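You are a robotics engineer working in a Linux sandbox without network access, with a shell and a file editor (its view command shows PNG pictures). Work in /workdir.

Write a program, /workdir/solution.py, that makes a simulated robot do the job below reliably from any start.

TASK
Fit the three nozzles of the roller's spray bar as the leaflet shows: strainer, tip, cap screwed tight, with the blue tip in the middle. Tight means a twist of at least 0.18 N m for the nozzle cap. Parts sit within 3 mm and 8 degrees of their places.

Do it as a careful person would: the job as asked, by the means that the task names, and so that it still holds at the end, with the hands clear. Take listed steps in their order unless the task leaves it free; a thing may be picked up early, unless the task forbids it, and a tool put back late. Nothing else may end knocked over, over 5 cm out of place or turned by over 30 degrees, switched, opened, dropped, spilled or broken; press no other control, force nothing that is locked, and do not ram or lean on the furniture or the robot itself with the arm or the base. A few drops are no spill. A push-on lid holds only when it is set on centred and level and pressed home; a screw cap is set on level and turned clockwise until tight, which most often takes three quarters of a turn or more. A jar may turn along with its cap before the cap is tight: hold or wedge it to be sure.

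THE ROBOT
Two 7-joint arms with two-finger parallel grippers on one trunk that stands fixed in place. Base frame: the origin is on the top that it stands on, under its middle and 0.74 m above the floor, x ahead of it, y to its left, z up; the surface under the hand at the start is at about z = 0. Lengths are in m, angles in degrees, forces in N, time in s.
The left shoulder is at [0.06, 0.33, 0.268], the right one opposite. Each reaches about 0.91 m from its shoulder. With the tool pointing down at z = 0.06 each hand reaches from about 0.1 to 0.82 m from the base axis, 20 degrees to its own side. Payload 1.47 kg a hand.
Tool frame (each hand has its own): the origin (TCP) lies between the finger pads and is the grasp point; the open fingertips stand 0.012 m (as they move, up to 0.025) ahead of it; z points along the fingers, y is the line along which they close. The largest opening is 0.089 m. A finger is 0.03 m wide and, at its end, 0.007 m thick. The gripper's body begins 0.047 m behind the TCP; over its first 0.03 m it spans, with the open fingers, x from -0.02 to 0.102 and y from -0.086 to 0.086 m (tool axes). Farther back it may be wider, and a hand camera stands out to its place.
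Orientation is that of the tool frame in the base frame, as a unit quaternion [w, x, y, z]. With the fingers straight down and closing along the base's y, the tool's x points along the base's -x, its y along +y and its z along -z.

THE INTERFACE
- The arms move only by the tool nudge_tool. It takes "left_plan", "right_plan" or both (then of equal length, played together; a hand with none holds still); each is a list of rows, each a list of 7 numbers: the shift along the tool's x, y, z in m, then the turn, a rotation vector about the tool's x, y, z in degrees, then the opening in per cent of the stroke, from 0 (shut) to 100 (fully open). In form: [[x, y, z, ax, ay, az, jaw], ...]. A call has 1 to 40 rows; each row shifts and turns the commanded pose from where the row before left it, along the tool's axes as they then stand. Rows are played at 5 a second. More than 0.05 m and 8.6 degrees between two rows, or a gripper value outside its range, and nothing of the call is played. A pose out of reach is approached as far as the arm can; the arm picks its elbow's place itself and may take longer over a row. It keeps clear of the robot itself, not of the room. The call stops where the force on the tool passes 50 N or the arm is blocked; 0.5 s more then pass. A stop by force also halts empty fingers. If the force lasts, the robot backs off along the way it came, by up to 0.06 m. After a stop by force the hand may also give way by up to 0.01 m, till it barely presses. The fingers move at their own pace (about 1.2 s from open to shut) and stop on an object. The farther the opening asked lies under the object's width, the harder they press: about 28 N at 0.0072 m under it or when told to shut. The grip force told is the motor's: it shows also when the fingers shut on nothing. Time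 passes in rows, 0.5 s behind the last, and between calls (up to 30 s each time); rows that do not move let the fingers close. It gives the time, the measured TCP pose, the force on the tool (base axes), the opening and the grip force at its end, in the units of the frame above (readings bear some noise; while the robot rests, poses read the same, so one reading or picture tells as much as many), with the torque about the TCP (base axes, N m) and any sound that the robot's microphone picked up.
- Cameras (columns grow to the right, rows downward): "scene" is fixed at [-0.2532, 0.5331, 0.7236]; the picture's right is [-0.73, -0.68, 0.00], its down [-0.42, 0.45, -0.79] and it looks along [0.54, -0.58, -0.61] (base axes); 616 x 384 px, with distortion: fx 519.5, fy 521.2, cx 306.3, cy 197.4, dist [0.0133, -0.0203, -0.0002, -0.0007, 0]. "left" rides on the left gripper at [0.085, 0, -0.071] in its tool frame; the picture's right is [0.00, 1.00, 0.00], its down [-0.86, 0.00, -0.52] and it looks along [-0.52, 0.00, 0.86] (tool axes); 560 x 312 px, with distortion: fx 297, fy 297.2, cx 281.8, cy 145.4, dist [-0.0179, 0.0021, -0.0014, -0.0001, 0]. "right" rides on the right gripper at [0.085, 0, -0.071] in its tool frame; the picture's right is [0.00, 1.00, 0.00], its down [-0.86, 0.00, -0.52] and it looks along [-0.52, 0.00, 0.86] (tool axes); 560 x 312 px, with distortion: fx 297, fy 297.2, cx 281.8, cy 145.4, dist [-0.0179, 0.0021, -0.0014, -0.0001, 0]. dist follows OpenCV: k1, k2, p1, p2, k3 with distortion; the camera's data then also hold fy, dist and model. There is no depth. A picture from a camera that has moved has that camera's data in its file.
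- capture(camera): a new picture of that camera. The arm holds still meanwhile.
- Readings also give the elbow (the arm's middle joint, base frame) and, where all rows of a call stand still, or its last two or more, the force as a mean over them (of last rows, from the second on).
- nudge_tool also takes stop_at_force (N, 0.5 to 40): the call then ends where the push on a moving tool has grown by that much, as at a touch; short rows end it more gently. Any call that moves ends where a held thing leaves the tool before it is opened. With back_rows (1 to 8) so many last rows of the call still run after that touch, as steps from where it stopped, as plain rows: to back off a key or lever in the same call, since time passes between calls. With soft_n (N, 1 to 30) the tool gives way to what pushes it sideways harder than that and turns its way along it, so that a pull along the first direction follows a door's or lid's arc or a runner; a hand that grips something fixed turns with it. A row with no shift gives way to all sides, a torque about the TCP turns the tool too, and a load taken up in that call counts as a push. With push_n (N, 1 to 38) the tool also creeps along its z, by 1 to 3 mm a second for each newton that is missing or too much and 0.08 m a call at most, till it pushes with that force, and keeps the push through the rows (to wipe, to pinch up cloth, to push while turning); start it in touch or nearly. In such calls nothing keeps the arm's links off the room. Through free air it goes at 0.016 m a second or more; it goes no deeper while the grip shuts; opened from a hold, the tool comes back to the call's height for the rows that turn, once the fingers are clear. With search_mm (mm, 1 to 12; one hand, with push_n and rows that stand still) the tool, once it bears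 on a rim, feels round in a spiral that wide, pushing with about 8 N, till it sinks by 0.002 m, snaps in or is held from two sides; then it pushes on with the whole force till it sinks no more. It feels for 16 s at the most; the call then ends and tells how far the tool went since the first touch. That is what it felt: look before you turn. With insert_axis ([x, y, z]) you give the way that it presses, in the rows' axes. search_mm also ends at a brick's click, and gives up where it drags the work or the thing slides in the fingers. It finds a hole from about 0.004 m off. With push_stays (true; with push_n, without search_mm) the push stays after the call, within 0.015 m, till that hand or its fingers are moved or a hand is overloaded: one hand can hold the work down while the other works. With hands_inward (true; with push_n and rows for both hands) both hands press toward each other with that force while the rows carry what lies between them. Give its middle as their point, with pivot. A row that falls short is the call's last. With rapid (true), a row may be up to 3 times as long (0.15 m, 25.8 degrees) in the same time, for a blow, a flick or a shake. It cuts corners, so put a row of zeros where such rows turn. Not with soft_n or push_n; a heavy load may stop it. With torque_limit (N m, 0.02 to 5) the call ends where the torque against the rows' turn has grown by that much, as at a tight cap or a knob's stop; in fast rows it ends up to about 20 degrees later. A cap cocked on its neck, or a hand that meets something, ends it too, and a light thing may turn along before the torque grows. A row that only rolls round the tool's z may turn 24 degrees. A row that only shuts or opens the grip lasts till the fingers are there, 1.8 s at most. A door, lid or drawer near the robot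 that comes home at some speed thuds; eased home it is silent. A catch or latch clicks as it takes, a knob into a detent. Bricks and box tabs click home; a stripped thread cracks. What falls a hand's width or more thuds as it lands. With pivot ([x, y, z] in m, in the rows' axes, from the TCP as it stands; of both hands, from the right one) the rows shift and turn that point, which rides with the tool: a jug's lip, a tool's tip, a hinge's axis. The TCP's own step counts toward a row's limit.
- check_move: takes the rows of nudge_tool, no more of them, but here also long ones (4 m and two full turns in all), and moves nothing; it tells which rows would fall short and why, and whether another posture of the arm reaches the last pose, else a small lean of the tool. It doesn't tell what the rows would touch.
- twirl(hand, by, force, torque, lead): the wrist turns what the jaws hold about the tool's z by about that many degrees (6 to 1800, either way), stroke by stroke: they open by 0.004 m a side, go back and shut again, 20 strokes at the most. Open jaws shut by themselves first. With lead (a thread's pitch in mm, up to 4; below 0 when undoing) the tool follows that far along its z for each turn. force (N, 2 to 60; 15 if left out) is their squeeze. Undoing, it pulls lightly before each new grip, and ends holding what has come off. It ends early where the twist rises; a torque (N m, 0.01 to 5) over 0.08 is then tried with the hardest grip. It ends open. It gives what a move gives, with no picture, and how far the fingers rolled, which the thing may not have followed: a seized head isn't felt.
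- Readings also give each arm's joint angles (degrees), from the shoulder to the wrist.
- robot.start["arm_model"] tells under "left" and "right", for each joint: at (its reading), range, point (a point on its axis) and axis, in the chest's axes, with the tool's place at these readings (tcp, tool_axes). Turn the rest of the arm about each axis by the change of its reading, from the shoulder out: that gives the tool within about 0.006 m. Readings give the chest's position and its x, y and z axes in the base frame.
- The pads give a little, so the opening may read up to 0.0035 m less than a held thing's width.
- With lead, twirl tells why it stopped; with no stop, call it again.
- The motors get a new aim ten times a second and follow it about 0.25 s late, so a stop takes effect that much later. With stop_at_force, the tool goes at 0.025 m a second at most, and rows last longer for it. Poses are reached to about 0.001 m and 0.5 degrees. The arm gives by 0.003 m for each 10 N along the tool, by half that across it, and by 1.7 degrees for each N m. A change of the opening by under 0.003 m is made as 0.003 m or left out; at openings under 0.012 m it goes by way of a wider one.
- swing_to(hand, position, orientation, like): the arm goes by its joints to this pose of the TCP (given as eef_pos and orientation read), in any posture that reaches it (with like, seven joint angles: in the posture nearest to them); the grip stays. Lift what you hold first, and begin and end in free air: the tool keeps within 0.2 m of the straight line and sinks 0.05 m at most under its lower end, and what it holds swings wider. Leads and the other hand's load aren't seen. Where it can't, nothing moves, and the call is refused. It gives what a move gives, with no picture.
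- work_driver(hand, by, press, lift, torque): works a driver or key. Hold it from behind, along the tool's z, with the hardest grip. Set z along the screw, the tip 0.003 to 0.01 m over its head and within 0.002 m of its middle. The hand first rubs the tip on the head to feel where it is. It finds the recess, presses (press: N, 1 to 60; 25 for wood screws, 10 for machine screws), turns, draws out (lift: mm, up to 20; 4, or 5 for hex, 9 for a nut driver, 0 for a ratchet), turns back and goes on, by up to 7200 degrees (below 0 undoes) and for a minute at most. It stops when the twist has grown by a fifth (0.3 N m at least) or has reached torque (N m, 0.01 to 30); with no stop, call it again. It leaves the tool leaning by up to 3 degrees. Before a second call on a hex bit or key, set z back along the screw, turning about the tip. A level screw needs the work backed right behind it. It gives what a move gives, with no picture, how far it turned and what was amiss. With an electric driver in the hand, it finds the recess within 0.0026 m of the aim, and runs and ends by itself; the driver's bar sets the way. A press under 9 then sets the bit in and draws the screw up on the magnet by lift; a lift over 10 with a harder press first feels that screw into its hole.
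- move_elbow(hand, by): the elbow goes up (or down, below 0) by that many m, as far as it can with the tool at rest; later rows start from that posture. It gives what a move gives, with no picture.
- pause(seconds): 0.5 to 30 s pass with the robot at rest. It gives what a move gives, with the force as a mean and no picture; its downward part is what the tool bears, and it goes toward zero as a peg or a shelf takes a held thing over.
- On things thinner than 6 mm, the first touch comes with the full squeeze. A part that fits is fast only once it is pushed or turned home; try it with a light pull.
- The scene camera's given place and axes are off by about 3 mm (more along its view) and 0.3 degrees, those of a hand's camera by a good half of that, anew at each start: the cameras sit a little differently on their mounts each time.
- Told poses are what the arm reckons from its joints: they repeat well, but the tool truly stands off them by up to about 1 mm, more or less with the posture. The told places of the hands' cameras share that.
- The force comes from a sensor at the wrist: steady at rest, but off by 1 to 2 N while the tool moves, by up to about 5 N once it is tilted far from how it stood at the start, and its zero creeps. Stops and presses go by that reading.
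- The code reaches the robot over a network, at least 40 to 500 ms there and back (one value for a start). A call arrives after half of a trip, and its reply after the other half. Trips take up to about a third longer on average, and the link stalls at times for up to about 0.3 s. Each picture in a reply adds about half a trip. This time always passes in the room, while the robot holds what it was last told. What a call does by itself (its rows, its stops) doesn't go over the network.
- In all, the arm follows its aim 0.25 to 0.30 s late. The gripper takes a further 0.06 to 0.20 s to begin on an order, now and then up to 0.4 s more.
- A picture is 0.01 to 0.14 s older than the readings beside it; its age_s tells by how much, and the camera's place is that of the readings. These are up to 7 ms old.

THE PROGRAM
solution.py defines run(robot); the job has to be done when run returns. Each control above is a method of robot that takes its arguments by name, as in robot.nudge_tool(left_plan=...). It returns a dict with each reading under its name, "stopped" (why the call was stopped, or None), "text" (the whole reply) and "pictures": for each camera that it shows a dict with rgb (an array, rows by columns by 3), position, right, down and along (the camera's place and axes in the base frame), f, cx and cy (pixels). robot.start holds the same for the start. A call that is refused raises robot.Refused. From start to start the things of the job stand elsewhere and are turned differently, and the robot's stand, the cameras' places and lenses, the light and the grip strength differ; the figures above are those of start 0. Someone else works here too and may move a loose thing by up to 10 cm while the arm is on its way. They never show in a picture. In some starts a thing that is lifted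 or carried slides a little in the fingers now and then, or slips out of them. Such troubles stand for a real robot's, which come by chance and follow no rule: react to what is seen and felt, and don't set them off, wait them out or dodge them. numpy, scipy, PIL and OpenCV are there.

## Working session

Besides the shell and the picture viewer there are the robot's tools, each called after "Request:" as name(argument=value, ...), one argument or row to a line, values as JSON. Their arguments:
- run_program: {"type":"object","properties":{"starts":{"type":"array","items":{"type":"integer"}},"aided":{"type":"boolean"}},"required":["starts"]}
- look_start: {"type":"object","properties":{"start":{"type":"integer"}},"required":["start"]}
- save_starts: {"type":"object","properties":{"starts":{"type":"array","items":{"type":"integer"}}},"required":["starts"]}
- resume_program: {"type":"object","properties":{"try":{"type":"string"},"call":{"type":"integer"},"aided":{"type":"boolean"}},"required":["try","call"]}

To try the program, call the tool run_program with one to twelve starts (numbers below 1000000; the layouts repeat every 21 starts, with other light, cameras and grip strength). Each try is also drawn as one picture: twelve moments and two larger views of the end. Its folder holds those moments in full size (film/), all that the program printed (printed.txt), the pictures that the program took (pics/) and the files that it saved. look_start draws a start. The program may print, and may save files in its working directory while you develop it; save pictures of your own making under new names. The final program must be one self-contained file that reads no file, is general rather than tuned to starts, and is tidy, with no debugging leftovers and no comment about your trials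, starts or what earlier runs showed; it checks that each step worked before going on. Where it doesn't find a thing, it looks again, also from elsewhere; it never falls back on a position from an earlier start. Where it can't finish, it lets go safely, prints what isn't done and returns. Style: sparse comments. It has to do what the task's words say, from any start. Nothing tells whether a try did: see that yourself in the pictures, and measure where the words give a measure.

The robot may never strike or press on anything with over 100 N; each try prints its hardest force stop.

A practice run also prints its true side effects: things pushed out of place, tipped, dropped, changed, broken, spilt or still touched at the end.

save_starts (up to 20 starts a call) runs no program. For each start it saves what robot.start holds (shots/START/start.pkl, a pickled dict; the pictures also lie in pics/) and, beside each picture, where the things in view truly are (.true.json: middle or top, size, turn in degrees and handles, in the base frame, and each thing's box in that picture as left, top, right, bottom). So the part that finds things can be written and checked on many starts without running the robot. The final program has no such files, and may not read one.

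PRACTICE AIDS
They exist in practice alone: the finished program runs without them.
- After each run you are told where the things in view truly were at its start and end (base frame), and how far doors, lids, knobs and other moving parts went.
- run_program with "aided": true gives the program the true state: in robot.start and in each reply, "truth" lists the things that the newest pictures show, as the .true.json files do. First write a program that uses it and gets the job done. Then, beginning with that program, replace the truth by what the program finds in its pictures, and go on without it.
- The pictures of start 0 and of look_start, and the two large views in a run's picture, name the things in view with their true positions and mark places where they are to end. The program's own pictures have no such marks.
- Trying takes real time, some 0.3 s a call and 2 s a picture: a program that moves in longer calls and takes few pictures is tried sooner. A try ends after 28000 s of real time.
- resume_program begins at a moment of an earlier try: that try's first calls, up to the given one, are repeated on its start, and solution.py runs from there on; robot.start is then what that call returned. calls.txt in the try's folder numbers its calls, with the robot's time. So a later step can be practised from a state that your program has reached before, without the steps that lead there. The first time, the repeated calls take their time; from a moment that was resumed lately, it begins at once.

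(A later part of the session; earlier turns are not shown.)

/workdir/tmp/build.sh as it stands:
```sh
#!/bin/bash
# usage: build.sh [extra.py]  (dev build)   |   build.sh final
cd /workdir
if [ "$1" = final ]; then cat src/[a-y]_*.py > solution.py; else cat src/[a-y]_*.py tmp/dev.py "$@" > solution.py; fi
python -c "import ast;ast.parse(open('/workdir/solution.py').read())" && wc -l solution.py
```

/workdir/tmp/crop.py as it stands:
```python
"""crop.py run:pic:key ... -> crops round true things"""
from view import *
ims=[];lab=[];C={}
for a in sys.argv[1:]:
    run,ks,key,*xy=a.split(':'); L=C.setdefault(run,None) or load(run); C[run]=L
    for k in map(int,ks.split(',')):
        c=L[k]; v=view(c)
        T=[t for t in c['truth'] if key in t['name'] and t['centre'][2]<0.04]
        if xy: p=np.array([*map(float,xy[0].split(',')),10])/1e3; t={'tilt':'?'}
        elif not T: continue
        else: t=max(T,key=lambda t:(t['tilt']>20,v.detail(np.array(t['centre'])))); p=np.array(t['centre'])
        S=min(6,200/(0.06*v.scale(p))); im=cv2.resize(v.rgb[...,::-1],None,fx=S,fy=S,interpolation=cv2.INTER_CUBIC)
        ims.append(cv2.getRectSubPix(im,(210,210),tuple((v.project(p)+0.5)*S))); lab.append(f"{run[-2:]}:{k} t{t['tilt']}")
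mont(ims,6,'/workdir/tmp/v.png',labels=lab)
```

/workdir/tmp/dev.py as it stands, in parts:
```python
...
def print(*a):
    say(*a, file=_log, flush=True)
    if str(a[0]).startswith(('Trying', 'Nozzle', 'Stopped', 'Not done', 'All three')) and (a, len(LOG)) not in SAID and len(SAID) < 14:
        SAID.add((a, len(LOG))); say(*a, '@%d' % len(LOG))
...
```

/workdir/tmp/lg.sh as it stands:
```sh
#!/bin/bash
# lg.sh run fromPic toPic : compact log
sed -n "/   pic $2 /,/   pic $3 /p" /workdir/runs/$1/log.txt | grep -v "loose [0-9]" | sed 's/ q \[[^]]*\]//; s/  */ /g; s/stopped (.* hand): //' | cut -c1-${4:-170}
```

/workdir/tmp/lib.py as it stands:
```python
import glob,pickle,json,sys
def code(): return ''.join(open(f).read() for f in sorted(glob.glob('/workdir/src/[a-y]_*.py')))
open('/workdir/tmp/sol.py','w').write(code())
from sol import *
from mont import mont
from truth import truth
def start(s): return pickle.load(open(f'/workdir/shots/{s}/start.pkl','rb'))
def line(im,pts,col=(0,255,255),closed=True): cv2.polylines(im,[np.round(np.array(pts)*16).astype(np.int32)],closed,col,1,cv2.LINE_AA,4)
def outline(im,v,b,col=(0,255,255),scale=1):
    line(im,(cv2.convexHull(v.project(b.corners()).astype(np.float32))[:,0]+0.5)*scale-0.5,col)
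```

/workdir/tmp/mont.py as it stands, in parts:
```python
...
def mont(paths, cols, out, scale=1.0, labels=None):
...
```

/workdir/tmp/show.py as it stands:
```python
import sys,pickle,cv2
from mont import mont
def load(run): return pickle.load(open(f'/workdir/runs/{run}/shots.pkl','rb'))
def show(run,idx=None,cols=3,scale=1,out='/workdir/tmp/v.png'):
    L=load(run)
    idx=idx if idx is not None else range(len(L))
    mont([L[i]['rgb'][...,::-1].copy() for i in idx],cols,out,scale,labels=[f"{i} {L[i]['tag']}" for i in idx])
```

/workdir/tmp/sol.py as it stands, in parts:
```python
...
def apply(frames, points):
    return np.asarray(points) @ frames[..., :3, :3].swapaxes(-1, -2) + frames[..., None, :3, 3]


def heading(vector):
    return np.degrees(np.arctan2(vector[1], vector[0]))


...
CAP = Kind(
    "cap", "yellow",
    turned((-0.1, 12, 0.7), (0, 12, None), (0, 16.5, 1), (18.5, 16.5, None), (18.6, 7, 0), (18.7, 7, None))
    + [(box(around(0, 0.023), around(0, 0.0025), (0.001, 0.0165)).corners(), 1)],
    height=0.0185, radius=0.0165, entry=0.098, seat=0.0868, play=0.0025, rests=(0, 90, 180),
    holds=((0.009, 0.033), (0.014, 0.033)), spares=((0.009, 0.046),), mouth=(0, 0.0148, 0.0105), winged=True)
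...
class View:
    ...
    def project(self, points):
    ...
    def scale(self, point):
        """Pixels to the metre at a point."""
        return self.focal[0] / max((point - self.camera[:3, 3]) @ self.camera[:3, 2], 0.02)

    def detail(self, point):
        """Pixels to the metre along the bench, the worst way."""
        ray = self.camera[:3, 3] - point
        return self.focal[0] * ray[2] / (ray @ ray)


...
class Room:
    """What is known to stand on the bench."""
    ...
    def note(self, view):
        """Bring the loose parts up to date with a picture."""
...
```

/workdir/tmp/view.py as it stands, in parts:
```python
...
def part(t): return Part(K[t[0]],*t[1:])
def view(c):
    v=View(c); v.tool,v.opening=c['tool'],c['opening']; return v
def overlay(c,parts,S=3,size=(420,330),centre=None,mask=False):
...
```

Request:
run_program(
  starts=[5,9],
  aided=true,
)

```text
start 5: the program ran to its end; ended at 947 s after 533 calls; force stops 0; side effects: none; picture: runs/033_start5/film.png
truly, at the start (base frame, m): nozzle strainer middle [0.352, 0.228, 0.016], turned 164.0 degrees; red spray tip middle [0.203, -0.155, 0.011], turned 139.0 degrees; nozzle strainer middle [0.267, -0.093, 0.016], turned -51.0 degrees; blue spray tip middle [0.181, -0.04, 0.011], turned -101.0 degrees; nozzle strainer middle [0.272, 0.011, 0.016], turned 142.0 degrees; red spray tip middle [0.351, -0.484, 0.011], turned 127.0 degrees; nozzle cap middle [0.107, 0.021, 0.009], turned 3.0 degrees; nozzle cap middle [0.075, 0.102, 0.009], turned 35.0 degrees; nozzle cap middle [0.147, -0.167, 0.009], turned 80.0 degrees; spray bar leaflet middle [0.539, -0.104, 0.133], turned -97.0 degrees
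truly, at the end (base frame, m): nozzle strainer middle [0.352, 0.228, 0.016], turned 164.0 degrees; blue spray tip middle [0.181, -0.04, 0.011], turned -101.0 degrees; red spray tip middle [0.351, -0.484, 0.011], turned 127.0 degrees; nozzle cap middle [0.107, 0.021, 0.009], turned 3.0 degrees; nozzle cap middle [0.239, -0.04, 0.009], turned 91.0 degrees; nozzle cap middle [0.147, -0.167, 0.009], turned 80.0 degrees
Trying again: the fingers met something beside the cap. @35
Trying again: the cap was not gripped as meant. @89
Not done: nozzle 1 lacks its strainer, red tip, cap; nozzle 2 lacks its strainer, blue tip, cap; nozzle 3 lacks its strainer, red tip, cap. @107

start 9: the program ran to its end; ended at 1258 s after 595 calls; force stops 0; side effects: none; picture: runs/033_start9/film.png
truly, at the start (base frame, m): nozzle strainer middle [0.284, 0.21, 0.016], turned 25.0 degrees; red spray tip middle [0.294, -0.456, 0.011], turned 87.0 degrees; nozzle strainer middle [0.218, -0.144, 0.016], turned 67.0 degrees; blue spray tip middle [0.289, -0.114, 0.011], turned -175.0 degrees; nozzle strainer middle [0.271, -0.243, 0.016], turned -42.0 degrees; nozzle cap middle [0.391, 0.094, 0.009], turned 64.0 degrees; nozzle cap middle [0.107, -0.136, 0.009], turned -92.0 degrees; nozzle cap middle [0.11, -0.217, 0.009], turned -170.0 degrees; spray bar leaflet middle [0.512, -0.26, 0.133], turned -101.0 degrees; hose clips box middle [0.665, 0.27, 0.045], turned -84.0 degrees
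truly, at the end (base frame, m): nozzle strainer middle [0.284, 0.21, 0.016], turned 25.0 degrees; nozzle strainer middle [0.218, -0.144, 0.016], turned 67.0 degrees; blue spray tip middle [0.289, -0.114, 0.011], turned -175.0 degrees; nozzle strainer middle [0.271, -0.243, 0.016], turned -42.0 degrees; red spray tip middle [0.034, -0.448, 0.011], turned -6.0 degrees; nozzle cap middle [0.391, 0.094, 0.009], turned 64.0 degrees; nozzle cap middle [0.107, -0.136, 0.009], turned -92.0 degrees; nozzle cap middle [0.119, 0.1, 0.009], turned -164.0 degrees
Trying again: the cap was not gripped as meant. @41
Trying again: the cap was not gripped as meant. @45
Not done: nozzle 1 lacks its strainer, red tip, cap; nozzle 2 lacks its strainer, blue tip, cap; nozzle 3 lacks its strainer, red tip, cap. @108
```

```bash
cd /workdir/tmp; for r in 033_start5 033_start9; do python story.py $r | cut -c1-200; done; python crop.py 028_start1:246,247,248,249:cap:109,-235; ./lg.sh 028_start1 246 248 | grep "+ pic"
```

```text
@20 R cap shift [75, 102] t180/0 e1 sc0.79 w32.9 put
@27 R cap shift [120, 139] t90/90 e1 sc0.85 w35.7 put
@34 R cap shift [241, -39] t90/90 e1 sc0.90 w? !fingers met something beside cap.
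@40 R cap shift [241, -39] t90/90 e1 sc0.84 w35.7 put
@49 R cap shift [106, 22] t180/0 e2 sc0.74 w36.1 put
@52 R cap fit [219, -1] t0/None e0 sc0.73 w32.9 DROP put
@57 R cap shift [240, -39] t180/180 e1 sc0.84 w32.9 put
@64 R cap shift [131, 122] t90/90 e13 sc0.75 w33.1 put
@67 R cap fit [237, -35] t0/0 e1 sc0.82 w32.9 DROP put
@72 R cap shift [241, -40] t180/0 e1 sc0.94 w32.9 put
@80 R cap shift [131, 145] t90/90 e1 sc0.65 w39.1 put
@83 R cap fit [236, -40] t0/None e0 sc0.66 w32.9 DROP put
@88 R cap shift [240, -40] t180/180 e1 sc0.85 w10.8 !cap was not gripped as meant.
@93 R cap shift [176, -111] t180/180 e1 sc0.82 w32.9 put
@102 R cap shift [128, 143] t90/90 e3 sc0.78 w47.1 put
@105 R cap fit [79, 101] t0/0 e1 sc0.75 w32.9 DROP put !Not done: nozzle 1 lacks its strainer, red t

@22 L cap shift [111, -217] t180/0 e1 sc0.91 w32.8 put
@27 R cap shift [148, 98] t90/90 e12 sc0.71 w32.8 put
@30 R cap fit [127, 104] t0/None e0 sc0.65 w32.8 DROP put
@35 L cap shift [241, -98] t180/None e0 sc0.79 w32.8 put
@40 L cap shift [130, -249] t90/90 e2 sc0.95 w10.0 !cap was not gripped as meant.
@44 L cap shift [130, -249] t90/90 e2 sc0.95 w10.0 !cap was not gripped as meant.
@48 L cap shift [131, -251] t90/90 e1 sc0.83 w49.2 put
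@53 R cap shift [120, 79] t90/90 e2 sc0.87 w46.0 put
@56 R cap fit [120, 100] t0/0 e1 sc0.88 w32.8 DROP put
@61 L cap shift [240, -98] t180/0 e1 sc0.84 w32.8 put
@68 L cap shift [204, -213] t90/90 e7 sc0.83 w32.8 put
@75 L cap shift [220, -111] t90/90 e10 sc0.80 w32.8 put
@86 R cap shift [129, 94] t90/90 e6 sc0.85 w32.8 put
@89 R cap fit [128, 24] t0/180 e1 sc0.65 w32.8 DROP put
@94 R cap shift [121, 60] t180/180 e0 sc0.63 w32.8 put
@103 R cap shift [113, 106] t90/90 e12 sc0.66 w32.8 put
@106 R cap fit [124, 102] t0/0 e1 sc0.85 w32.8 DROP put !Not done: nozzle 1 lacks its strainer, red t
 + pic 246 cap [ 109.6 -234.9 9.3] tilt 0 yaw 165 sc 0.91 | err(tool) [ 0.1 0.4 -0.3] tilt 0 yaw 166.0 det 1168
 + pic 246 red tip [ 118.3 -277.1 9.3] tilt 110 yaw -35 sc 0.91 | err(tool) [ 0.2 0.7 -0.2] tilt 111 yaw 79.0 det 1082
 + pic 247 cap [ 109.3 -234.7 9.3] tilt 0 yaw 165 sc 0.91 | err(tool) [ 0.4 0.7 -0.1] tilt 0 yaw 166.0 det 1163
 + pic 247 red tip [ 118.1 -276.8 9.3] tilt 110 yaw -35 sc 0.92 | err(tool) [0.5 0.8 0.1] tilt 111 yaw 79.0 det 1101
```

```bash
cd /workdir; tmp/build.sh
```

```text
1575 solution.py
```

Request:
run_program(
  starts=[22,24,25,26,27,28,30,31,32,34,35,36],
  aided=true,
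)

```text
start 22: the program ran to its end; ended at 1096 s after 563 calls; force stops 0; side effects: none; picture: runs/034_start22/film.png
truly, at the start (base frame, m): nozzle strainer middle [0.175, 0.009, 0.016], turned 90.0 degrees; red spray tip middle [0.588, -0.273, 0.011], turned 123.0 degrees; nozzle strainer middle [0.061, 0.136, 0.016], turned 164.0 degrees; blue spray tip middle [0.449, -0.399, 0.01], turned 112.0 degrees; nozzle strainer middle [0.331, -0.31, 0.016], turned -161.0 degrees; red spray tip middle [0.448, -0.527, 0.011], turned 134.0 degrees; nozzle cap middle [0.364, -0.233, 0.009], turned 89.0 degrees; nozzle cap middle [0.256, -0.224, 0.009], turned -159.0 degrees; nozzle cap middle [0.11, -0.235, 0.009], turned 166.0 degrees; spray bar leaflet middle [0.583, 0.001, 0.133], turned -65.0 degrees
truly, at the end (base frame, m): red spray tip middle [0.456, -0.202, 0.1], turned 122.0 degrees; blue spray tip middle [0.375, -0.12, 0.1], turned -77.0 degrees; red spray tip middle [0.294, -0.039, 0.1], turned 150.0 degrees; nozzle cap middle [0.375, -0.12, 0.092], turned 111.0 degrees; nozzle cap middle [0.456, -0.201, 0.092], turned -145.0 degrees; nozzle cap middle [0.293, -0.039, 0.092], turned -61.0 degrees; spray bar leaflet middle [0.583, 0.001, 0.133], turned -65.0 degrees
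All three nozzles are fitted and tight. @79

start 24: the program ran to its end; ended at 1118 s after 551 calls; force stops 0; side effects: none; picture: runs/034_start24/film.png
truly, at the start (base frame, m): nozzle strainer middle [0.163, 0.222, 0.016], turned 174.0 degrees; nozzle strainer middle [0.278, 0.123, 0.016], turned -173.0 degrees; blue spray tip middle [0.274, -0.055, 0.011], turned 57.0 degrees; nozzle strainer middle [0.166, -0.068, 0.016], turned 91.0 degrees; red spray tip middle [0.332, -0.424, 0.011], turned 173.0 degrees; nozzle cap middle [0.239, 0.295, 0.009], turned -30.0 degrees; nozzle cap middle [0.104, 0.155, 0.009], turned -54.0 degrees; spray bar leaflet middle [0.5, -0.002, 0.133], turned -103.0 degrees; hose clips box middle [0.665, 0.37, 0.045], turned -84.0 degrees
truly, at the end (base frame, m): red spray tip middle [0.33, -0.215, 0.1], turned -134.0 degrees; blue spray tip middle [0.331, -0.1, 0.1], turned 57.0 degrees; red spray tip middle [0.33, 0.015, 0.1], turned -51.0 degrees; nozzle cap middle [0.33, 0.015, 0.092], turned -38.0 degrees; nozzle cap middle [0.33, -0.1, 0.092], turned -129.0 degrees; nozzle cap middle [0.33, -0.215, 0.092], turned -158.0 degrees; spray bar leaflet middle [0.5, -0.002, 0.133], turned -103.0 degrees
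All three nozzles are fitted and tight. @82

start 25: the program ran to its end; ended at 1839 s after 831 calls; force stops 0; side effects: none; picture: runs/034_start25/film.png
truly, at the start (base frame, m): nozzle strainer middle [0.124, 0.158, 0.016], turned 27.0 degrees; red spray tip middle [0.153, -0.176, 0.011], turned 11.0 degrees; nozzle strainer middle [0.18, 0.094, 0.016], turned 144.0 degrees; blue spray tip middle [0.101, -0.152, 0.011], turned 103.0 degrees; nozzle strainer middle [0.301, 0.234, 0.016], turned -144.0 degrees; red spray tip middle [0.154, -0.38, 0.011], turned 166.0 degrees; nozzle cap middle [0.223, 0.019, 0.009], turned -40.0 degrees; nozzle cap middle [0.286, -0.105, 0.009], turned -104.0 degrees; spray bar leaflet middle [0.573, 0.049, 0.133], turned -76.0 degrees; hose clips box middle [0.665, 0.42, 0.045], turned -84.0 degrees
truly, at the end (base frame, m): red spray tip middle [0.33, -0.165, 0.099], turned 44.0 degrees; blue spray tip middle [0.33, -0.05, 0.1], turned 150.0 degrees; red spray tip middle [0.331, 0.065, 0.1], turned -61.0 degrees; nozzle cap middle [0.33, -0.165, 0.092], turned 74.0 degrees; nozzle cap middle [0.33, -0.05, 0.092], turned -69.0 degrees; nozzle cap middle [0.33, 0.065, 0.092], turned 126.0 degrees; spray bar leaflet middle [0.573, 0.049, 0.133], turned -76.0 degrees
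Trying again: the cap does not keep its place. @103
All three nozzles are fitted and tight. @139

start 26: the program ran to its end; ended at 1189 s after 626 calls; force stops 0; side effects: none; picture: runs/034_start26/film.png
truly, at the start (base frame, m): nozzle strainer middle [0.352, 0.228, 0.016], turned 164.0 degrees; red spray tip middle [0.203, -0.155, 0.011], turned 139.0 degrees; nozzle strainer middle [0.267, -0.093, 0.016], turned -51.0 degrees; blue spray tip middle [0.181, -0.04, 0.011], turned -101.0 degrees; nozzle strainer middle [0.272, 0.011, 0.016], turned 142.0 degrees; red spray tip middle [0.351, -0.484, 0.011], turned 127.0 degrees; nozzle cap middle [0.107, 0.021, 0.009], turned 3.0 degrees; nozzle cap middle [0.075, 0.102, 0.009], turned 35.0 degrees; nozzle cap middle [0.147, -0.167, 0.009], turned 80.0 degrees; spray bar leaflet middle [0.539, -0.104, 0.133], turned -97.0 degrees
truly, at the end (base frame, m): red spray tip middle [0.33, -0.215, 0.1], turned 122.0 degrees; blue spray tip middle [0.33, -0.1, 0.1], turned -72.0 degrees; red spray tip middle [0.331, 0.015, 0.1], turned 141.0 degrees; nozzle cap middle [0.33, -0.215, 0.092], turned 130.0 degrees; nozzle cap middle [0.33, 0.015, 0.092], turned 39.0 degrees; nozzle cap middle [0.33, -0.1, 0.092], turned 125.0 degrees; spray bar leaflet middle [0.539, -0.104, 0.133], turned -97.0 degrees
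Trying again: the cap was not gripped as meant. @47
Trying again: the cap slid in the fingers. @51
All three nozzles are fitted and tight. @88

start 27: the program ran to its end; ended at 1226 s after 599 calls; force stops 0; side effects: none; picture: runs/034_start27/film.png
truly, at the start (base frame, m): nozzle strainer middle [0.284, -0.309, 0.016], turned 130.0 degrees; red spray tip middle [0.366, -0.469, 0.011], turned 136.0 degrees; nozzle strainer middle [0.1, -0.231, 0.016], turned -163.0 degrees; blue spray tip middle [0.368, -0.336, 0.011], turned 65.0 degrees; nozzle strainer middle [0.323, -0.415, 0.016], turned 86.0 degrees; red spray tip middle [0.504, -0.304, 0.011], turned -55.0 degrees; nozzle cap middle [0.206, -0.292, 0.009], turned -52.0 degrees; nozzle cap middle [0.323, -0.16, 0.009], turned -98.0 degrees; nozzle cap middle [0.493, -0.548, 0.009], turned 50.0 degrees; spray bar leaflet middle [0.624, -0.051, 0.133], turned -29.0 degrees
truly, at the end (base frame, m): red spray tip middle [0.364, -0.109, 0.1], turned 150.0 degrees; blue spray tip middle [0.445, -0.19, 0.1], turned 65.0 degrees; red spray tip middle [0.527, -0.272, 0.1], turned -42.0 degrees; nozzle cap middle [0.364, -0.11, 0.092], turned 173.0 degrees; nozzle cap middle [0.527, -0.272, 0.092], turned -97.0 degrees; nozzle cap middle [0.446, -0.191, 0.092], turned 72.0 degrees; spray bar leaflet middle [0.624, -0.051, 0.133], turned -29.0 degrees
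Trying again: the strainer was not gripped as meant. @20
All three nozzles are fitted and tight. @91

start 28: the program ran to its end; ended at 1050 s after 515 calls; force stops 0; side effects: none; picture: runs/034_start28/film.png
truly, at the start (base frame, m): nozzle strainer middle [0.095, 0.075, 0.016], turned 152.0 degrees; red spray tip middle [0.205, -0.069, 0.011], turned 129.0 degrees; nozzle strainer middle [0.177, 0.158, 0.016], turned -54.0 degrees; blue spray tip middle [0.137, -0.07, 0.011], turned -124.0 degrees; nozzle strainer middle [0.358, 0.333, 0.016], turned -166.0 degrees; nozzle cap middle [0.392, 0.279, 0.009], turned -153.0 degrees; nozzle cap middle [0.172, 0.007, 0.009], turned 156.0 degrees; nozzle cap middle [0.222, -0.126, 0.009], turned 93.0 degrees; spray bar leaflet middle [0.463, 0.007, 0.133], turned -98.0 degrees; hose clips box middle [0.665, 0.42, 0.045], turned -84.0 degrees
truly, at the end (base frame, m): nozzle strainer middle [0.329, -0.165, 0.08], turned 134.0 degrees; red spray tip middle [0.33, -0.165, 0.1], turned 174.0 degrees; nozzle strainer middle [0.33, -0.05, 0.08], turned -99.0 degrees; blue spray tip middle [0.33, -0.05, 0.1], turned -94.0 degrees; nozzle strainer middle [0.33, 0.065, 0.08], turned -162.0 degrees; red spray tip middle [0.33, 0.065, 0.1], turned -83.0 degrees; nozzle cap middle [0.33, 0.065, 0.092], turned -116.0 degrees; nozzle cap middle [0.33, -0.165, 0.092], turned 80.0 degrees; nozzle cap middle [0.33, -0.05, 0.092], turned 96.0 degrees; spray bar leaflet middle [0.463, 0.007, 0.133], turned -98.0 degrees
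All three nozzles are fitted and tight. @80

start 30: the program ran to its end; ended at 1070 s after 572 calls; force stops 0; side effects: none; picture: runs/034_start30/film.png
truly, at the start (base frame, m): nozzle strainer middle [0.284, 0.21, 0.016], turned 25.0 degrees; red spray tip middle [0.294, -0.456, 0.011], turned 87.0 degrees; nozzle strainer middle [0.218, -0.144, 0.016], turned 67.0 degrees; blue spray tip middle [0.289, -0.114, 0.011], turned -175.0 degrees; nozzle strainer middle [0.271, -0.243, 0.016], turned -42.0 degrees; nozzle cap middle [0.391, 0.094, 0.009], turned 64.0 degrees; nozzle cap middle [0.107, -0.136, 0.009], turned -92.0 degrees; nozzle cap middle [0.11, -0.217, 0.009], turned -170.0 degrees; spray bar leaflet middle [0.512, -0.26, 0.133], turned -101.0 degrees; hose clips box middle [0.665, 0.27, 0.045], turned -84.0 degrees; penetrating oil can middle [0.665, -0.72, 0.099], turned -90.0 degrees
truly, at the end (base frame, m): red spray tip middle [0.329, -0.315, 0.1], turned 117.0 degrees; blue spray tip middle [0.33, -0.2, 0.1], turned 154.0 degrees; red spray tip middle [0.33, -0.085, 0.1], turned -156.0 degrees; nozzle cap middle [0.33, -0.315, 0.092], turned -23.0 degrees; nozzle cap middle [0.33, -0.085, 0.092], turned -88.0 degrees; nozzle cap middle [0.33, -0.2, 0.092], turned -174.0 degrees; spray bar leaflet middle [0.512, -0.26, 0.133], turned -101.0 degrees
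All three nozzles are fitted and tight. @85

start 31: the program ran to its end; ended at 1073 s after 551 calls; force stops 0; side effects: none; picture: runs/034_start31/film.png
truly, at the start (base frame, m): nozzle strainer middle [0.133, 0.12, 0.016], turned -129.0 degrees; red spray tip middle [0.196, -0.242, 0.011], turned -35.0 degrees; nozzle strainer middle [0.078, -0.129, 0.016], turned 77.0 degrees; blue spray tip middle [0.258, -0.077, 0.011], turned 164.0 degrees; nozzle strainer middle [0.337, 0.117, 0.016], turned -175.0 degrees; red spray tip middle [0.401, -0.47, 0.011], turned 24.0 degrees; nozzle cap middle [0.256, -0.228, 0.009], turned 152.0 degrees; nozzle cap middle [0.126, -0.017, 0.009], turned -137.0 degrees; nozzle cap middle [0.168, -0.153, 0.009], turned 90.0 degrees; spray bar leaflet middle [0.517, -0.2, 0.133], turned -103.0 degrees; penetrating oil can middle [0.665, -0.67, 0.099], turned -90.0 degrees
truly, at the end (base frame, m): red spray tip middle [0.329, -0.265, 0.1], turned -37.0 degrees; blue spray tip middle [0.33, -0.15, 0.1], turned 148.0 degrees; red spray tip middle [0.33, -0.035, 0.1], turned 38.0 degrees; nozzle cap middle [0.33, -0.15, 0.092], turned 155.0 degrees; nozzle cap middle [0.33, -0.035, 0.092], turned -85.0 degrees; nozzle cap middle [0.33, -0.265, 0.092], turned 155.0 degrees; spray bar leaflet middle [0.517, -0.2, 0.133], turned -103.0 degrees
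All three nozzles are fitted and tight. @83

start 32: the program ran to its end; ended at 1190 s after 561 calls; force stops 0; side effects: none; picture: runs/034_start32/film.png
truly, at the start (base frame, m): nozzle strainer middle [0.336, 0.446, 0.016], turned -84.0 degrees; red spray tip middle [0.198, 0.106, 0.015], turned -135.0 degrees; nozzle strainer middle [0.648, 0.449, 0.016], turned 145.0 degrees; blue spray tip middle [0.307, 0.271, 0.011], turned 83.0 degrees; nozzle strainer middle [0.34, 0.309, 0.016], turned 24.0 degrees; red spray tip middle [0.091, 0.122, 0.011], turned -79.0 degrees; nozzle cap middle [0.276, 0.015, 0.009], turned -141.0 degrees; nozzle cap middle [0.361, 0.523, 0.009], turned -80.0 degrees; nozzle cap middle [0.399, 0.278, 0.009], turned 78.0 degrees; spray bar leaflet middle [0.665, 0.053, 0.133], turned -134.0 degrees
truly, at the end (base frame, m): red spray tip middle [0.364, 0.109, 0.1], turned -137.0 degrees; blue spray tip middle [0.446, 0.191, 0.1], turned 68.0 degrees; red spray tip middle [0.526, 0.272, 0.1], turned -124.0 degrees; nozzle cap middle [0.276, 0.015, 0.009], turned -141.0 degrees; nozzle cap middle [0.445, 0.191, 0.092], turned -172.0 degrees; nozzle cap middle [0.364, 0.11, 0.092], turned 65.0 degrees; spray bar leaflet middle [0.665, 0.053, 0.133], turned -134.0 degrees
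Trying again: no cap was found. @79
Trying again: no cap was found. @94
Not done: nozzle 3 lacks its cap. @95

start 34: the program ran to its end; ended at 1044 s after 505 calls; force stops 0; side effects: none; picture: runs/034_start34/film.png
truly, at the start (base frame, m): nozzle strainer middle [0.501, 0.612, 0.016], turned -6.0 degrees; red spray tip middle [0.277, 0.085, 0.011], turned -45.0 degrees; nozzle strainer middle [0.337, 0.507, 0.016], turned -12.0 degrees; blue spray tip middle [0.261, 0.175, 0.015], turned -158.0 degrees; nozzle strainer middle [0.41, 0.33, 0.016], turned 97.0 degrees; red spray tip middle [0.076, 0.077, 0.011], turned -160.0 degrees; nozzle cap middle [0.34, 0.184, 0.009], turned -13.0 degrees; nozzle cap middle [0.275, 0.349, 0.009], turned 49.0 degrees; nozzle cap middle [0.378, 0.257, 0.009], turned 126.0 degrees; spray bar leaflet middle [0.616, 0.115, 0.133], turned -151.0 degrees
truly, at the end (base frame, m): red spray tip middle [0.364, 0.11, 0.099], turned -42.0 degrees; blue spray tip middle [0.445, 0.191, 0.1], turned -156.0 degrees; red spray tip middle [0.527, 0.272, 0.1], turned -144.0 degrees; nozzle cap middle [0.445, 0.191, 0.092], turned -39.0 degrees; nozzle cap middle [0.527, 0.272, 0.092], turned 38.0 degrees; nozzle cap middle [0.364, 0.11, 0.092], turned 67.0 degrees; spray bar leaflet middle [0.616, 0.115, 0.133], turned -151.0 degrees
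All three nozzles are fitted and tight. @77

start 35: the program ran to its end; ended at 1783 s after 860 calls; force stops 0; side effects: none; picture: runs/034_start35/film.png
truly, at the start (base frame, m): nozzle strainer middle [0.13, 0.095, 0.016], turned 123.0 degrees; red spray tip middle [0.243, -0.228, 0.011], turned 35.0 degrees; nozzle strainer middle [0.089, -0.14, 0.016], turned 52.0 degrees; blue spray tip middle [0.01, -0.196, 0.011], turned -37.0 degrees; nozzle strainer middle [0.219, -0.074, 0.016], turned 24.0 degrees; nozzle cap middle [0.08, -0.076, 0.009], turned 10.0 degrees; nozzle cap middle [0.137, -0.238, 0.009], turned 148.0 degrees; nozzle cap middle [0.155, -0.123, 0.009], turned -82.0 degrees; spray bar leaflet middle [0.463, -0.242, 0.133], turned -98.0 degrees; penetrating oil can middle [0.615, -0.67, 0.099], turned -90.0 degrees
truly, at the end (base frame, m): red spray tip middle [0.28, -0.265, 0.1], turned 109.0 degrees; blue spray tip middle [0.28, -0.15, 0.1], turned 7.0 degrees; red spray tip middle [0.28, -0.035, 0.1], turned -60.0 degrees; nozzle cap middle [0.28, -0.035, 0.092], turned 17.0 degrees; nozzle cap middle [0.28, -0.15, 0.092], turned -161.0 degrees; nozzle cap middle [0.28, -0.265, 0.092], turned -29.0 degrees; spray bar leaflet middle [0.463, -0.242, 0.133], turned -98.0 degrees
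Trying again: the strainer slid in the fingers. @27
Trying again: the blue tip was not gripped as meant. @40
Trying again: the blue tip was not gripped as meant. @42
Trying again: the blue tip was not gripped as meant. @44
Trying again: the blue tip was not gripped as meant. @46
Trying again: the blue tip was not gripped as meant. @48
Trying again: the blue tip was not gripped as meant. @50
All three nozzles are fitted and tight. @125

start 36: the program ran to its end; ended at 1285 s after 648 calls; force stops 0; side effects: none; picture: runs/034_start36/film.png
truly, at the start (base frame, m): nozzle strainer middle [0.115, 0.178, 0.016], turned 88.0 degrees; red spray tip middle [0.172, -0.281, 0.009], turned 73.0 degrees; nozzle strainer middle [0.2, 0.102, 0.02], turned 21.0 degrees; blue spray tip middle [0.206, -0.104, 0.011], turned -133.0 degrees; nozzle strainer middle [0.15, 0.015, 0.016], turned 95.0 degrees; red spray tip middle [0.318, -0.425, 0.011], turned -91.0 degrees; nozzle cap middle [0.273, 0.007, 0.009], turned 134.0 degrees; nozzle cap middle [0.274, 0.218, 0.009], turned -145.0 degrees; nozzle cap middle [0.097, 0.081, 0.009], turned 119.0 degrees; spray bar leaflet middle [0.562, -0.085, 0.133], turned -107.0 degrees; hose clips box middle [0.665, 0.42, 0.045], turned -84.0 degrees
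truly, at the end (base frame, m): red spray tip middle [0.33, -0.165, 0.099], turned -101.0 degrees; blue spray tip middle [0.33, -0.05, 0.099], turned -128.0 degrees; red spray tip middle [0.33, 0.064, 0.099], turned 59.0 degrees; nozzle cap middle [0.33, -0.165, 0.092], turned 127.0 degrees; nozzle cap middle [0.33, -0.05, 0.092], turned -149.0 degrees; nozzle cap middle [0.33, 0.065, 0.092], turned 64.0 degrees; spray bar leaflet middle [0.562, -0.085, 0.133], turned -107.0 degrees
All three nozzles are fitted and tight. @89
```

```bash
cd /workdir/tmp; for r in 32 25 35; do python story.py 034_start$r | cut -c1-130; done; python - <<'E'
from view import *
L=load('034_start32'); p=np.array([.276,.015,.009]); ks=[]
for k,c in enumerate(L):
    v=view(c); x,y=v.project(p)
    if c['tag']=='look_from' and 10<x<550 and 10<y<300 and (p-v.camera[:3,3])@v.camera[:3,2]>0: ks.append((k,round(v.detail(p)),any(t[0]=='cap' and norm(t[1][:2,3]-p[:2])<.02 for t in L[min(k+1,len(L)-1)]['loose'])))
print(ks, apply(inv(L[30]['bar']),[p]))
E
```

```text
@15 R strainer fit [339, 309] t0/0 e1 sc0.82 w20.9 set
@19 L strainer fit [336, 446] t0/0 e1 sc0.80 w20.9 set
@23 L strainer fit [648, 450] t0/0 e1 sc0.81 w20.5 set
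@27 R red tip fit [199, 106] t0/0 e1 sc0.93 w12.8 set
@31 R blue tip fit [307, 272] t0/0 e1 sc0.95 w12.8 set
@36 R red tip shift [91, 123] t0/0 e1 sc0.93 w12.8 put
@39 L red tip fit [341, 214] t0/0 e1 sc0.95 w12.8 set
@43 L cap fit [399, 279] t0/0 e1 sc0.94 w32.8 set s s s s s s s
@54 L cap fit [362, 524] t0/0 e1 sc0.92 w32.8 set s s s s s s s !no cap was found. !no cap was found. !Not done: nozzle 3 lacks it

@19 R strainer fit [300, 234] t0/0 e1 sc0.84 w20.9 set
@23 R strainer fit [124, 158] t0/0 e1 sc0.84 w20.9 set
@27 R strainer fit [179, 94] t0/0 e1 sc0.81 w20.9 set
@31 L red tip fit [154, -176] t0/0 e1 sc0.94 w12.9 set
@35 L blue tip fit [101, -153] t0/0 e1 sc0.95 w12.9 set
@40 R red tip shift [154, -379] t0/0 e1 sc0.95 w12.9 put
@43 R red tip fit [201, -109] t0/0 e1 sc0.94 w12.9 set
@48 R cap shift [285, -104] t0/0 e1 sc0.87 w46.0 SLIP
@50 L cap fit [100, -63] t0/None e0 sc0.87 w32.7 set s s s s s s s
@62 L cap shift [223, 19] t0/None e0 sc0.88 w32.7 put
@65 L cap fit [240, -70] t0/None e0 sc0.90 w32.7 set s s s s s s
@77 L cap shift [203, -156] t180/None e0 sc0.86 w32.7 put
@84 L cap shift [243, -108] t90/90 e7 sc0.89 w32.7 put
@89 L cap shift [235, -110] t180/180 e1 sc0.87 w32.7 put !cap does not keep its place.
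@106 L cap shift [243, -108] t90/90 e7 sc0.87 w32.7 put
@111 L cap shift [231, -109] t180/180 e1 sc0.88 w32.7 put
@117 L cap shift [262, -86] t90/90 e1 sc0.95 w18.2 put
@122 L cap shift [236, -114] t90/90 e3 sc0.91 w18.2 SLIP
@126 L cap shift [277, -58] t0/0 e1 sc0.90 w45.6 put
@129 L cap fit [239, -109] t0/0 e1 sc0.87 w32.7 set s s s s s s !All three nozzles are fitted and tight.

@17 R strainer fit [219, -74] t0/0 e1 sc0.84 w20.9 set
@21 L strainer fit [90, -139] t0/0 e1 sc0.86 w20.9 set
@25 L strainer fit [130, 96] t0/0 e1 sc0.83 w20.4 set !strainer slid in fingers. put INSP
@31 L strainer fit [207, -70] t0/0 e1 sc0.83 w20.9 set
@35 L red tip fit [244, -228] t0/0 e1 sc0.94 w12.7 set
@39 L blue tip fit [11, -196] t0/0 e1 sc0.91 w6.0 !blue tip was not gripped as meant.
@41 L blue tip fit [11, -196] t0/0 e1 sc0.91 w4.8 !blue tip was not gripped as meant.
@43 L blue tip fit [12, -196] t0/0 e2 sc0.91 w5.6 !blue tip was not gripped as meant.
@45 L blue tip fit [11, -197] t0/0 e2 sc0.89 w5.6 !blue tip was not gripped as meant.
@47 L blue tip fit [11, -196] t0/0 e2 sc0.91 w4.1 !blue tip was not gripped as meant.
@49 L blue tip fit [11, -196] t0/0 e2 sc0.91 w5.2 !blue tip was not gripped as meant.
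@51 L blue tip fit [11, -196] t0/0 e1 sc0.92 w12.7 set
@56 R red tip shift [105, -479] t0/0 e1 sc0.94 w12.7 SLIP
@61 R red tip shift [86, -486] t110/111 e1 sc0.95 w21.1 put
@66 R red tip shift [210, -73] t110/111 e1 sc0.91 w20.4 put
@71 R red tip shift [209, -69] t110/110 e1 sc0.95 w20.4 put
@76 R red tip shift [210, -68] t110/111 e1 sc0.91 w20.4 put
@81 L red tip shift [76, -173] t42/42 e2 sc0.92 w12.7 put
@84 L red tip fit [208, -67] t0/0 e2 sc0.93 w12.7 set
@88 L cap fit [156, -122] t0/0 e2 sc0.86 w32.8 set s s s s s s s
@100 L cap shift [138, -238] t0/0 e1 sc0.92 w32.8 put
@103 L cap fit [190, -110] t0/0 e2 sc0.89 w32.8 set s s s s s s s
@114 L cap fit [80, -74] t0/0 e2 sc0.76 w32.8 set s s s s s s s !All three nozzles are fitted and tight.
[(0, 679, False), (5, 696, False), (6, 514, False), (11, 695, False), (12, 514, False), (26, 1060, True), (38, 739, True), (64, 1154, False), (65, 701, False), (70, 558, False), (71, 467, False), (72, 684, False), (73, 1155, False), (74, 506, False), (79, 664, False), (80, 1155, False), (85, 558, False), (86, 467, False), (87, 683, False), (88, 1157, False), (89, 506, False), (94, 516, False)] [[ 0.00470294 -0.2449981   0.009     ]]
```

```bash
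cd /workdir/tmp; python crop.py 034_start32:0,26,64,65,73,80:cap:276,15; cp v.png v0.png; ./lg.sh 034_start35 38 42 200 | grep -v "^ > \|pic .*call" | head -24;  ./lg.sh 034_start35 50 52 200 | grep -v "^ > \|pic .*call" | head -8
```

```text
 + pic 38 blue tip [ 11.8 -196.5 10.5] tilt 0 yaw 0 sc 0.87 | err(tool) [-1. -1.6 -0.2] tilt 0 yaw -37.0 det 1178
 c209 418.8 l nudge 1 [ 51.7 -155.8 148.9] yaw -135.0 w 32.1 F [-0.1 0.5 -1.3] Mz 0.04 
 c210 421.2 l swing [ 10.8 -196.9 106.1] yaw -180.0 w 32.1 F [ 0. 0.4 -0.3] Mz 0.0 
 + pic 39 blue tip [ 11.3 -196.5 10.5] tilt 0 yaw 0 sc 0.91 | err(tool) [-1.3 -0.5 0.5] tilt 0 yaw -37.0 det 1419
 c213 424.6 l swing [ 11.3 -196.7 106.2] yaw -179.9 w 32.1 F [ 0. 0.5 -0.4] Mz 0.0 
 c214 430.3 l nudge 24 5 [ 11.7 -196.7 47.5] yaw -179.9 w 32.1 F [-0.1 0.4 -0.5] Mz 0.0 
 c215 432.0 l nudge 1 [ 11.7 -196.7 47.5] yaw -179.9 w 6.0 F [-0.2 0.3 -0.5] Mz 0.0 
 c216 433.6 l nudge 1 [ 11.7 -196.7 47.5] yaw -179.9 w 32.1 F [-0.2 0.4 -0.5] Mz 0.0 
 c217 435.3 l nudge 4 [ 10.9 -196.1 106. ] yaw -180.0 w 32.1 F [-0.3 0.5 -0.7] Mz 0.0 
Trying again: the blue tip was not gripped as meant.
 c218 437.1 l nudge 1 [ 10.5 -195.9 105.8] yaw 179.8 w 88.8 F [-1.7 2.1 -0.9] Mz -0.11 
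 c219 439.5 l swing [ 52.2 -155.7 149.2] yaw -135.1 w 88.8 F [-0.2 0.5 -1.3] Mz 0.05 
 + pic 40 blue tip [ 11.6 -196.7 10.5] tilt 0 yaw 0 sc 0.85 | err(tool) [-0.8 -1.6 0. ] tilt 0 yaw -37.0 det 1176
 c222 443.6 l nudge 1 [ 51.7 -156. 149.2] yaw -135.1 w 32.3 F [-0.2 0.7 -1.5] Mz 0.06 
 c223 446.0 l swing [ 11.9 -196.7 106.2] yaw 179.9 w 32.3 F [-0.4 0.4 -0.5] Mz 0.0 
 + pic 41 blue tip [ 11.4 -196.2 10.5] tilt 0 yaw 0 sc 0.91 | err(tool) [-1.4 -0.2 0.5] tilt 0 yaw -37.0 det 1422
 c226 449.5 l swing [ 11.9 -196.5 106.2] yaw 180.0 w 32.3 F [-0.4 0.4 -0.7] Mz 0.01 
 c227 455.1 l nudge 24 5 [ 11.6 -196.5 47.4] yaw 180.0 w 32.3 F [-0.2 0.5 -0.5] Mz 0.01 
 c228 456.8 l nudge 1 [ 11.6 -196.5 47.4] yaw 180.0 w 4.8 F [-0.2 0.5 -0.4] Mz 0.01 
 c229 458.4 l nudge 1 [ 11.6 -196.5 47.4] yaw 180.0 w 31.6 F [-0.2 0.5 -0.6] Mz 0.01 
 c230 460.1 l nudge 4 [ 11. -195.9 106.1] yaw 180.0 w 32.1 F [-0.2 0.2 -0.7] Mz 0.0 
Trying again: the blue tip was not gripped as meant.
 c231 462.1 l nudge 1 [ 11. -195.5 105.2] yaw 179.8 w 88.8 F [-1.9 1.5 -0.9] Mz -0.12 
 c232 464.5 l swing [ 52.2 -155.9 148.9] yaw -134.8 w 88.8 F [-0.3 0.7 -1.5] Mz 0.07 
 + pic 50 blue tip [ 11.7 -196.6 10.5] tilt 0 yaw 0 sc 0.86 | err(tool) [-0.9 -1.6 -0.1] tilt 0 yaw -37.0 det 1179
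 c287 568.5 l nudge 1 [ 52.1 -156.1 148.9] yaw -135.1 w 32.1 F [-0.4 0.2 -1.5] Mz 0.04 
 c288 571.2 l swing [ 14.3 -193.1 106.3] yaw -120.0 w 32.1 F [-0.2 0.4 -0.7] Mz 0.0 
 + pic 51 blue tip [ 11.3 -196.2 10.5] tilt 0 yaw 0 sc 0.92 | err(tool) [-0.5 -1.2 0.5] tilt 0 yaw -37.0 det 1443
 c291 574.8 l swing [ 10.9 -196.3 105.9] yaw -120.1 w 32.1 F [-0.1 0.4 -0.5] Mz 0.0 
 c292 580.4 l nudge 24 5 [ 11.5 -196.1 36.4] yaw -120.0 w 32.1 F [ 0. 0.3 -0.5] Mz 0.01 
 c293 582.0 l nudge 1 [ 11.5 -196.1 36.4] yaw -120.0 w 12.7 F [ 0. 0.3 -0.4] Mz 0.01 
 c294 583.9 l nudge 5 [ 11.7 -196.5 106.1] yaw -120.0 w 12.7 F [ 0. 0.1 -1.2] Mz 0.0 
```

View /workdir/tmp/v0.png

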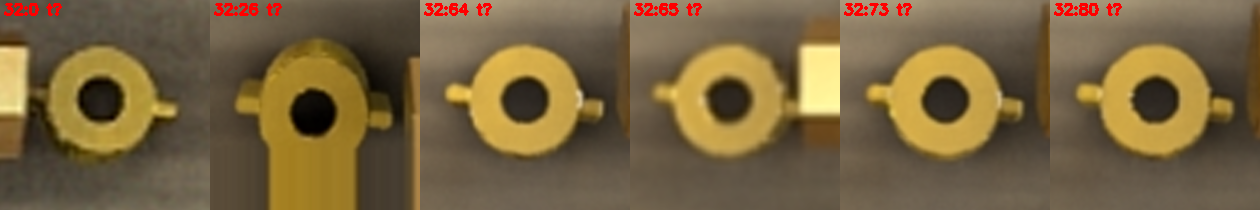

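```bash
cd /workdir/tmp; cat > t27.py <<'E'
from view import *
ims=[];lab=[]
L=load('034_start32'); p=np.array([.276,.015,.009])
for k in (0,64):
    c=L[k]; v=view(c); S=min(6,200/(0.06*v.scale(p)))
    for im in (v.rgb[...,::-1],*[np.dstack([(v.maps[m]*255).astype(np.uint8)]*3) for m in ('yellow','glare')]):
        ims.append(cv2.getRectSubPix(cv2.resize(im,None,fx=S,fy=S,interpolation=cv2.INTER_CUBIC),(210,210),tuple((v.project(p)+0.5)*S))); lab.append(f'{k}')
    x,y=np.rint(v.project(p)).astype(int); print(v.rgb[y-10,x],v.rgb[y-30,x],np.percentile(v.rgb.max(2)+10.,60))
L=load('034_start25')
for k in (82,83,84,104,105,106):
    c=L[k]; v=view(c); ps=[part(t) for t in L[k+1]['loose']+([L[k+1]['load']] if 0 else []) if t[0]=='cap']
    room=Room(c['bar'],c['leaflet']); room.fitted=[[part(t) for t in f] for f in c['fitted']]; room.note(v); ps=[q for q in room.loose if q.kind is CAP]
    T=[t for t in c['truth'] if 'cap' in t['name'] and t['centre'][2]<.04]
    print(k,c['tag'],[((q.middle*1e3).round(),round(q.tilt),round(heading(q.frame[:,2])),round(q.score,2)) for q in ps],[(t['centre'],t['tilt'],t['yaw']) for t in T])
    if ps: ims.append(cv2.resize(overlay(c,ps[:1],3,(300,300)),(210,210))); lab.append(str(k))
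mont(ims,6,'/workdir/tmp/v.png',labels=lab)
E
python t27.py
```

```text
[169 141  57] [114 107  85] 137.0
[116  91  33] [131 116  92] 164.0
82 sight [(array([ 239., -108.,   17.]), 90, 119, 0.92)] [([0.241, -0.109, 0.023], 90, 120.0)]
83 sight [(array([ 243., -108.,   17.]), 90, 119, 0.88)] [([0.241, -0.109, 0.023], 90, 120.0)]
84 sight [(array([ 243., -108.,   17.]), 90, 119, 0.89)] [([0.241, -0.109, 0.023], 90, 120.0)]
104 look_from [(array([ 240., -107.,   17.]), 90, 119, 0.95)] [([0.24, -0.108, 0.023], 90, 120.0)]
105 sight [(array([ 243., -107.,   17.]), 90, 120, 0.88)] [([0.24, -0.108, 0.023], 90, 120.0)]
106 sight [(array([ 243., -107.,   17.]), 90, 119, 0.87)] [([0.24, -0.108, 0.023], 90, 120.0)]
```

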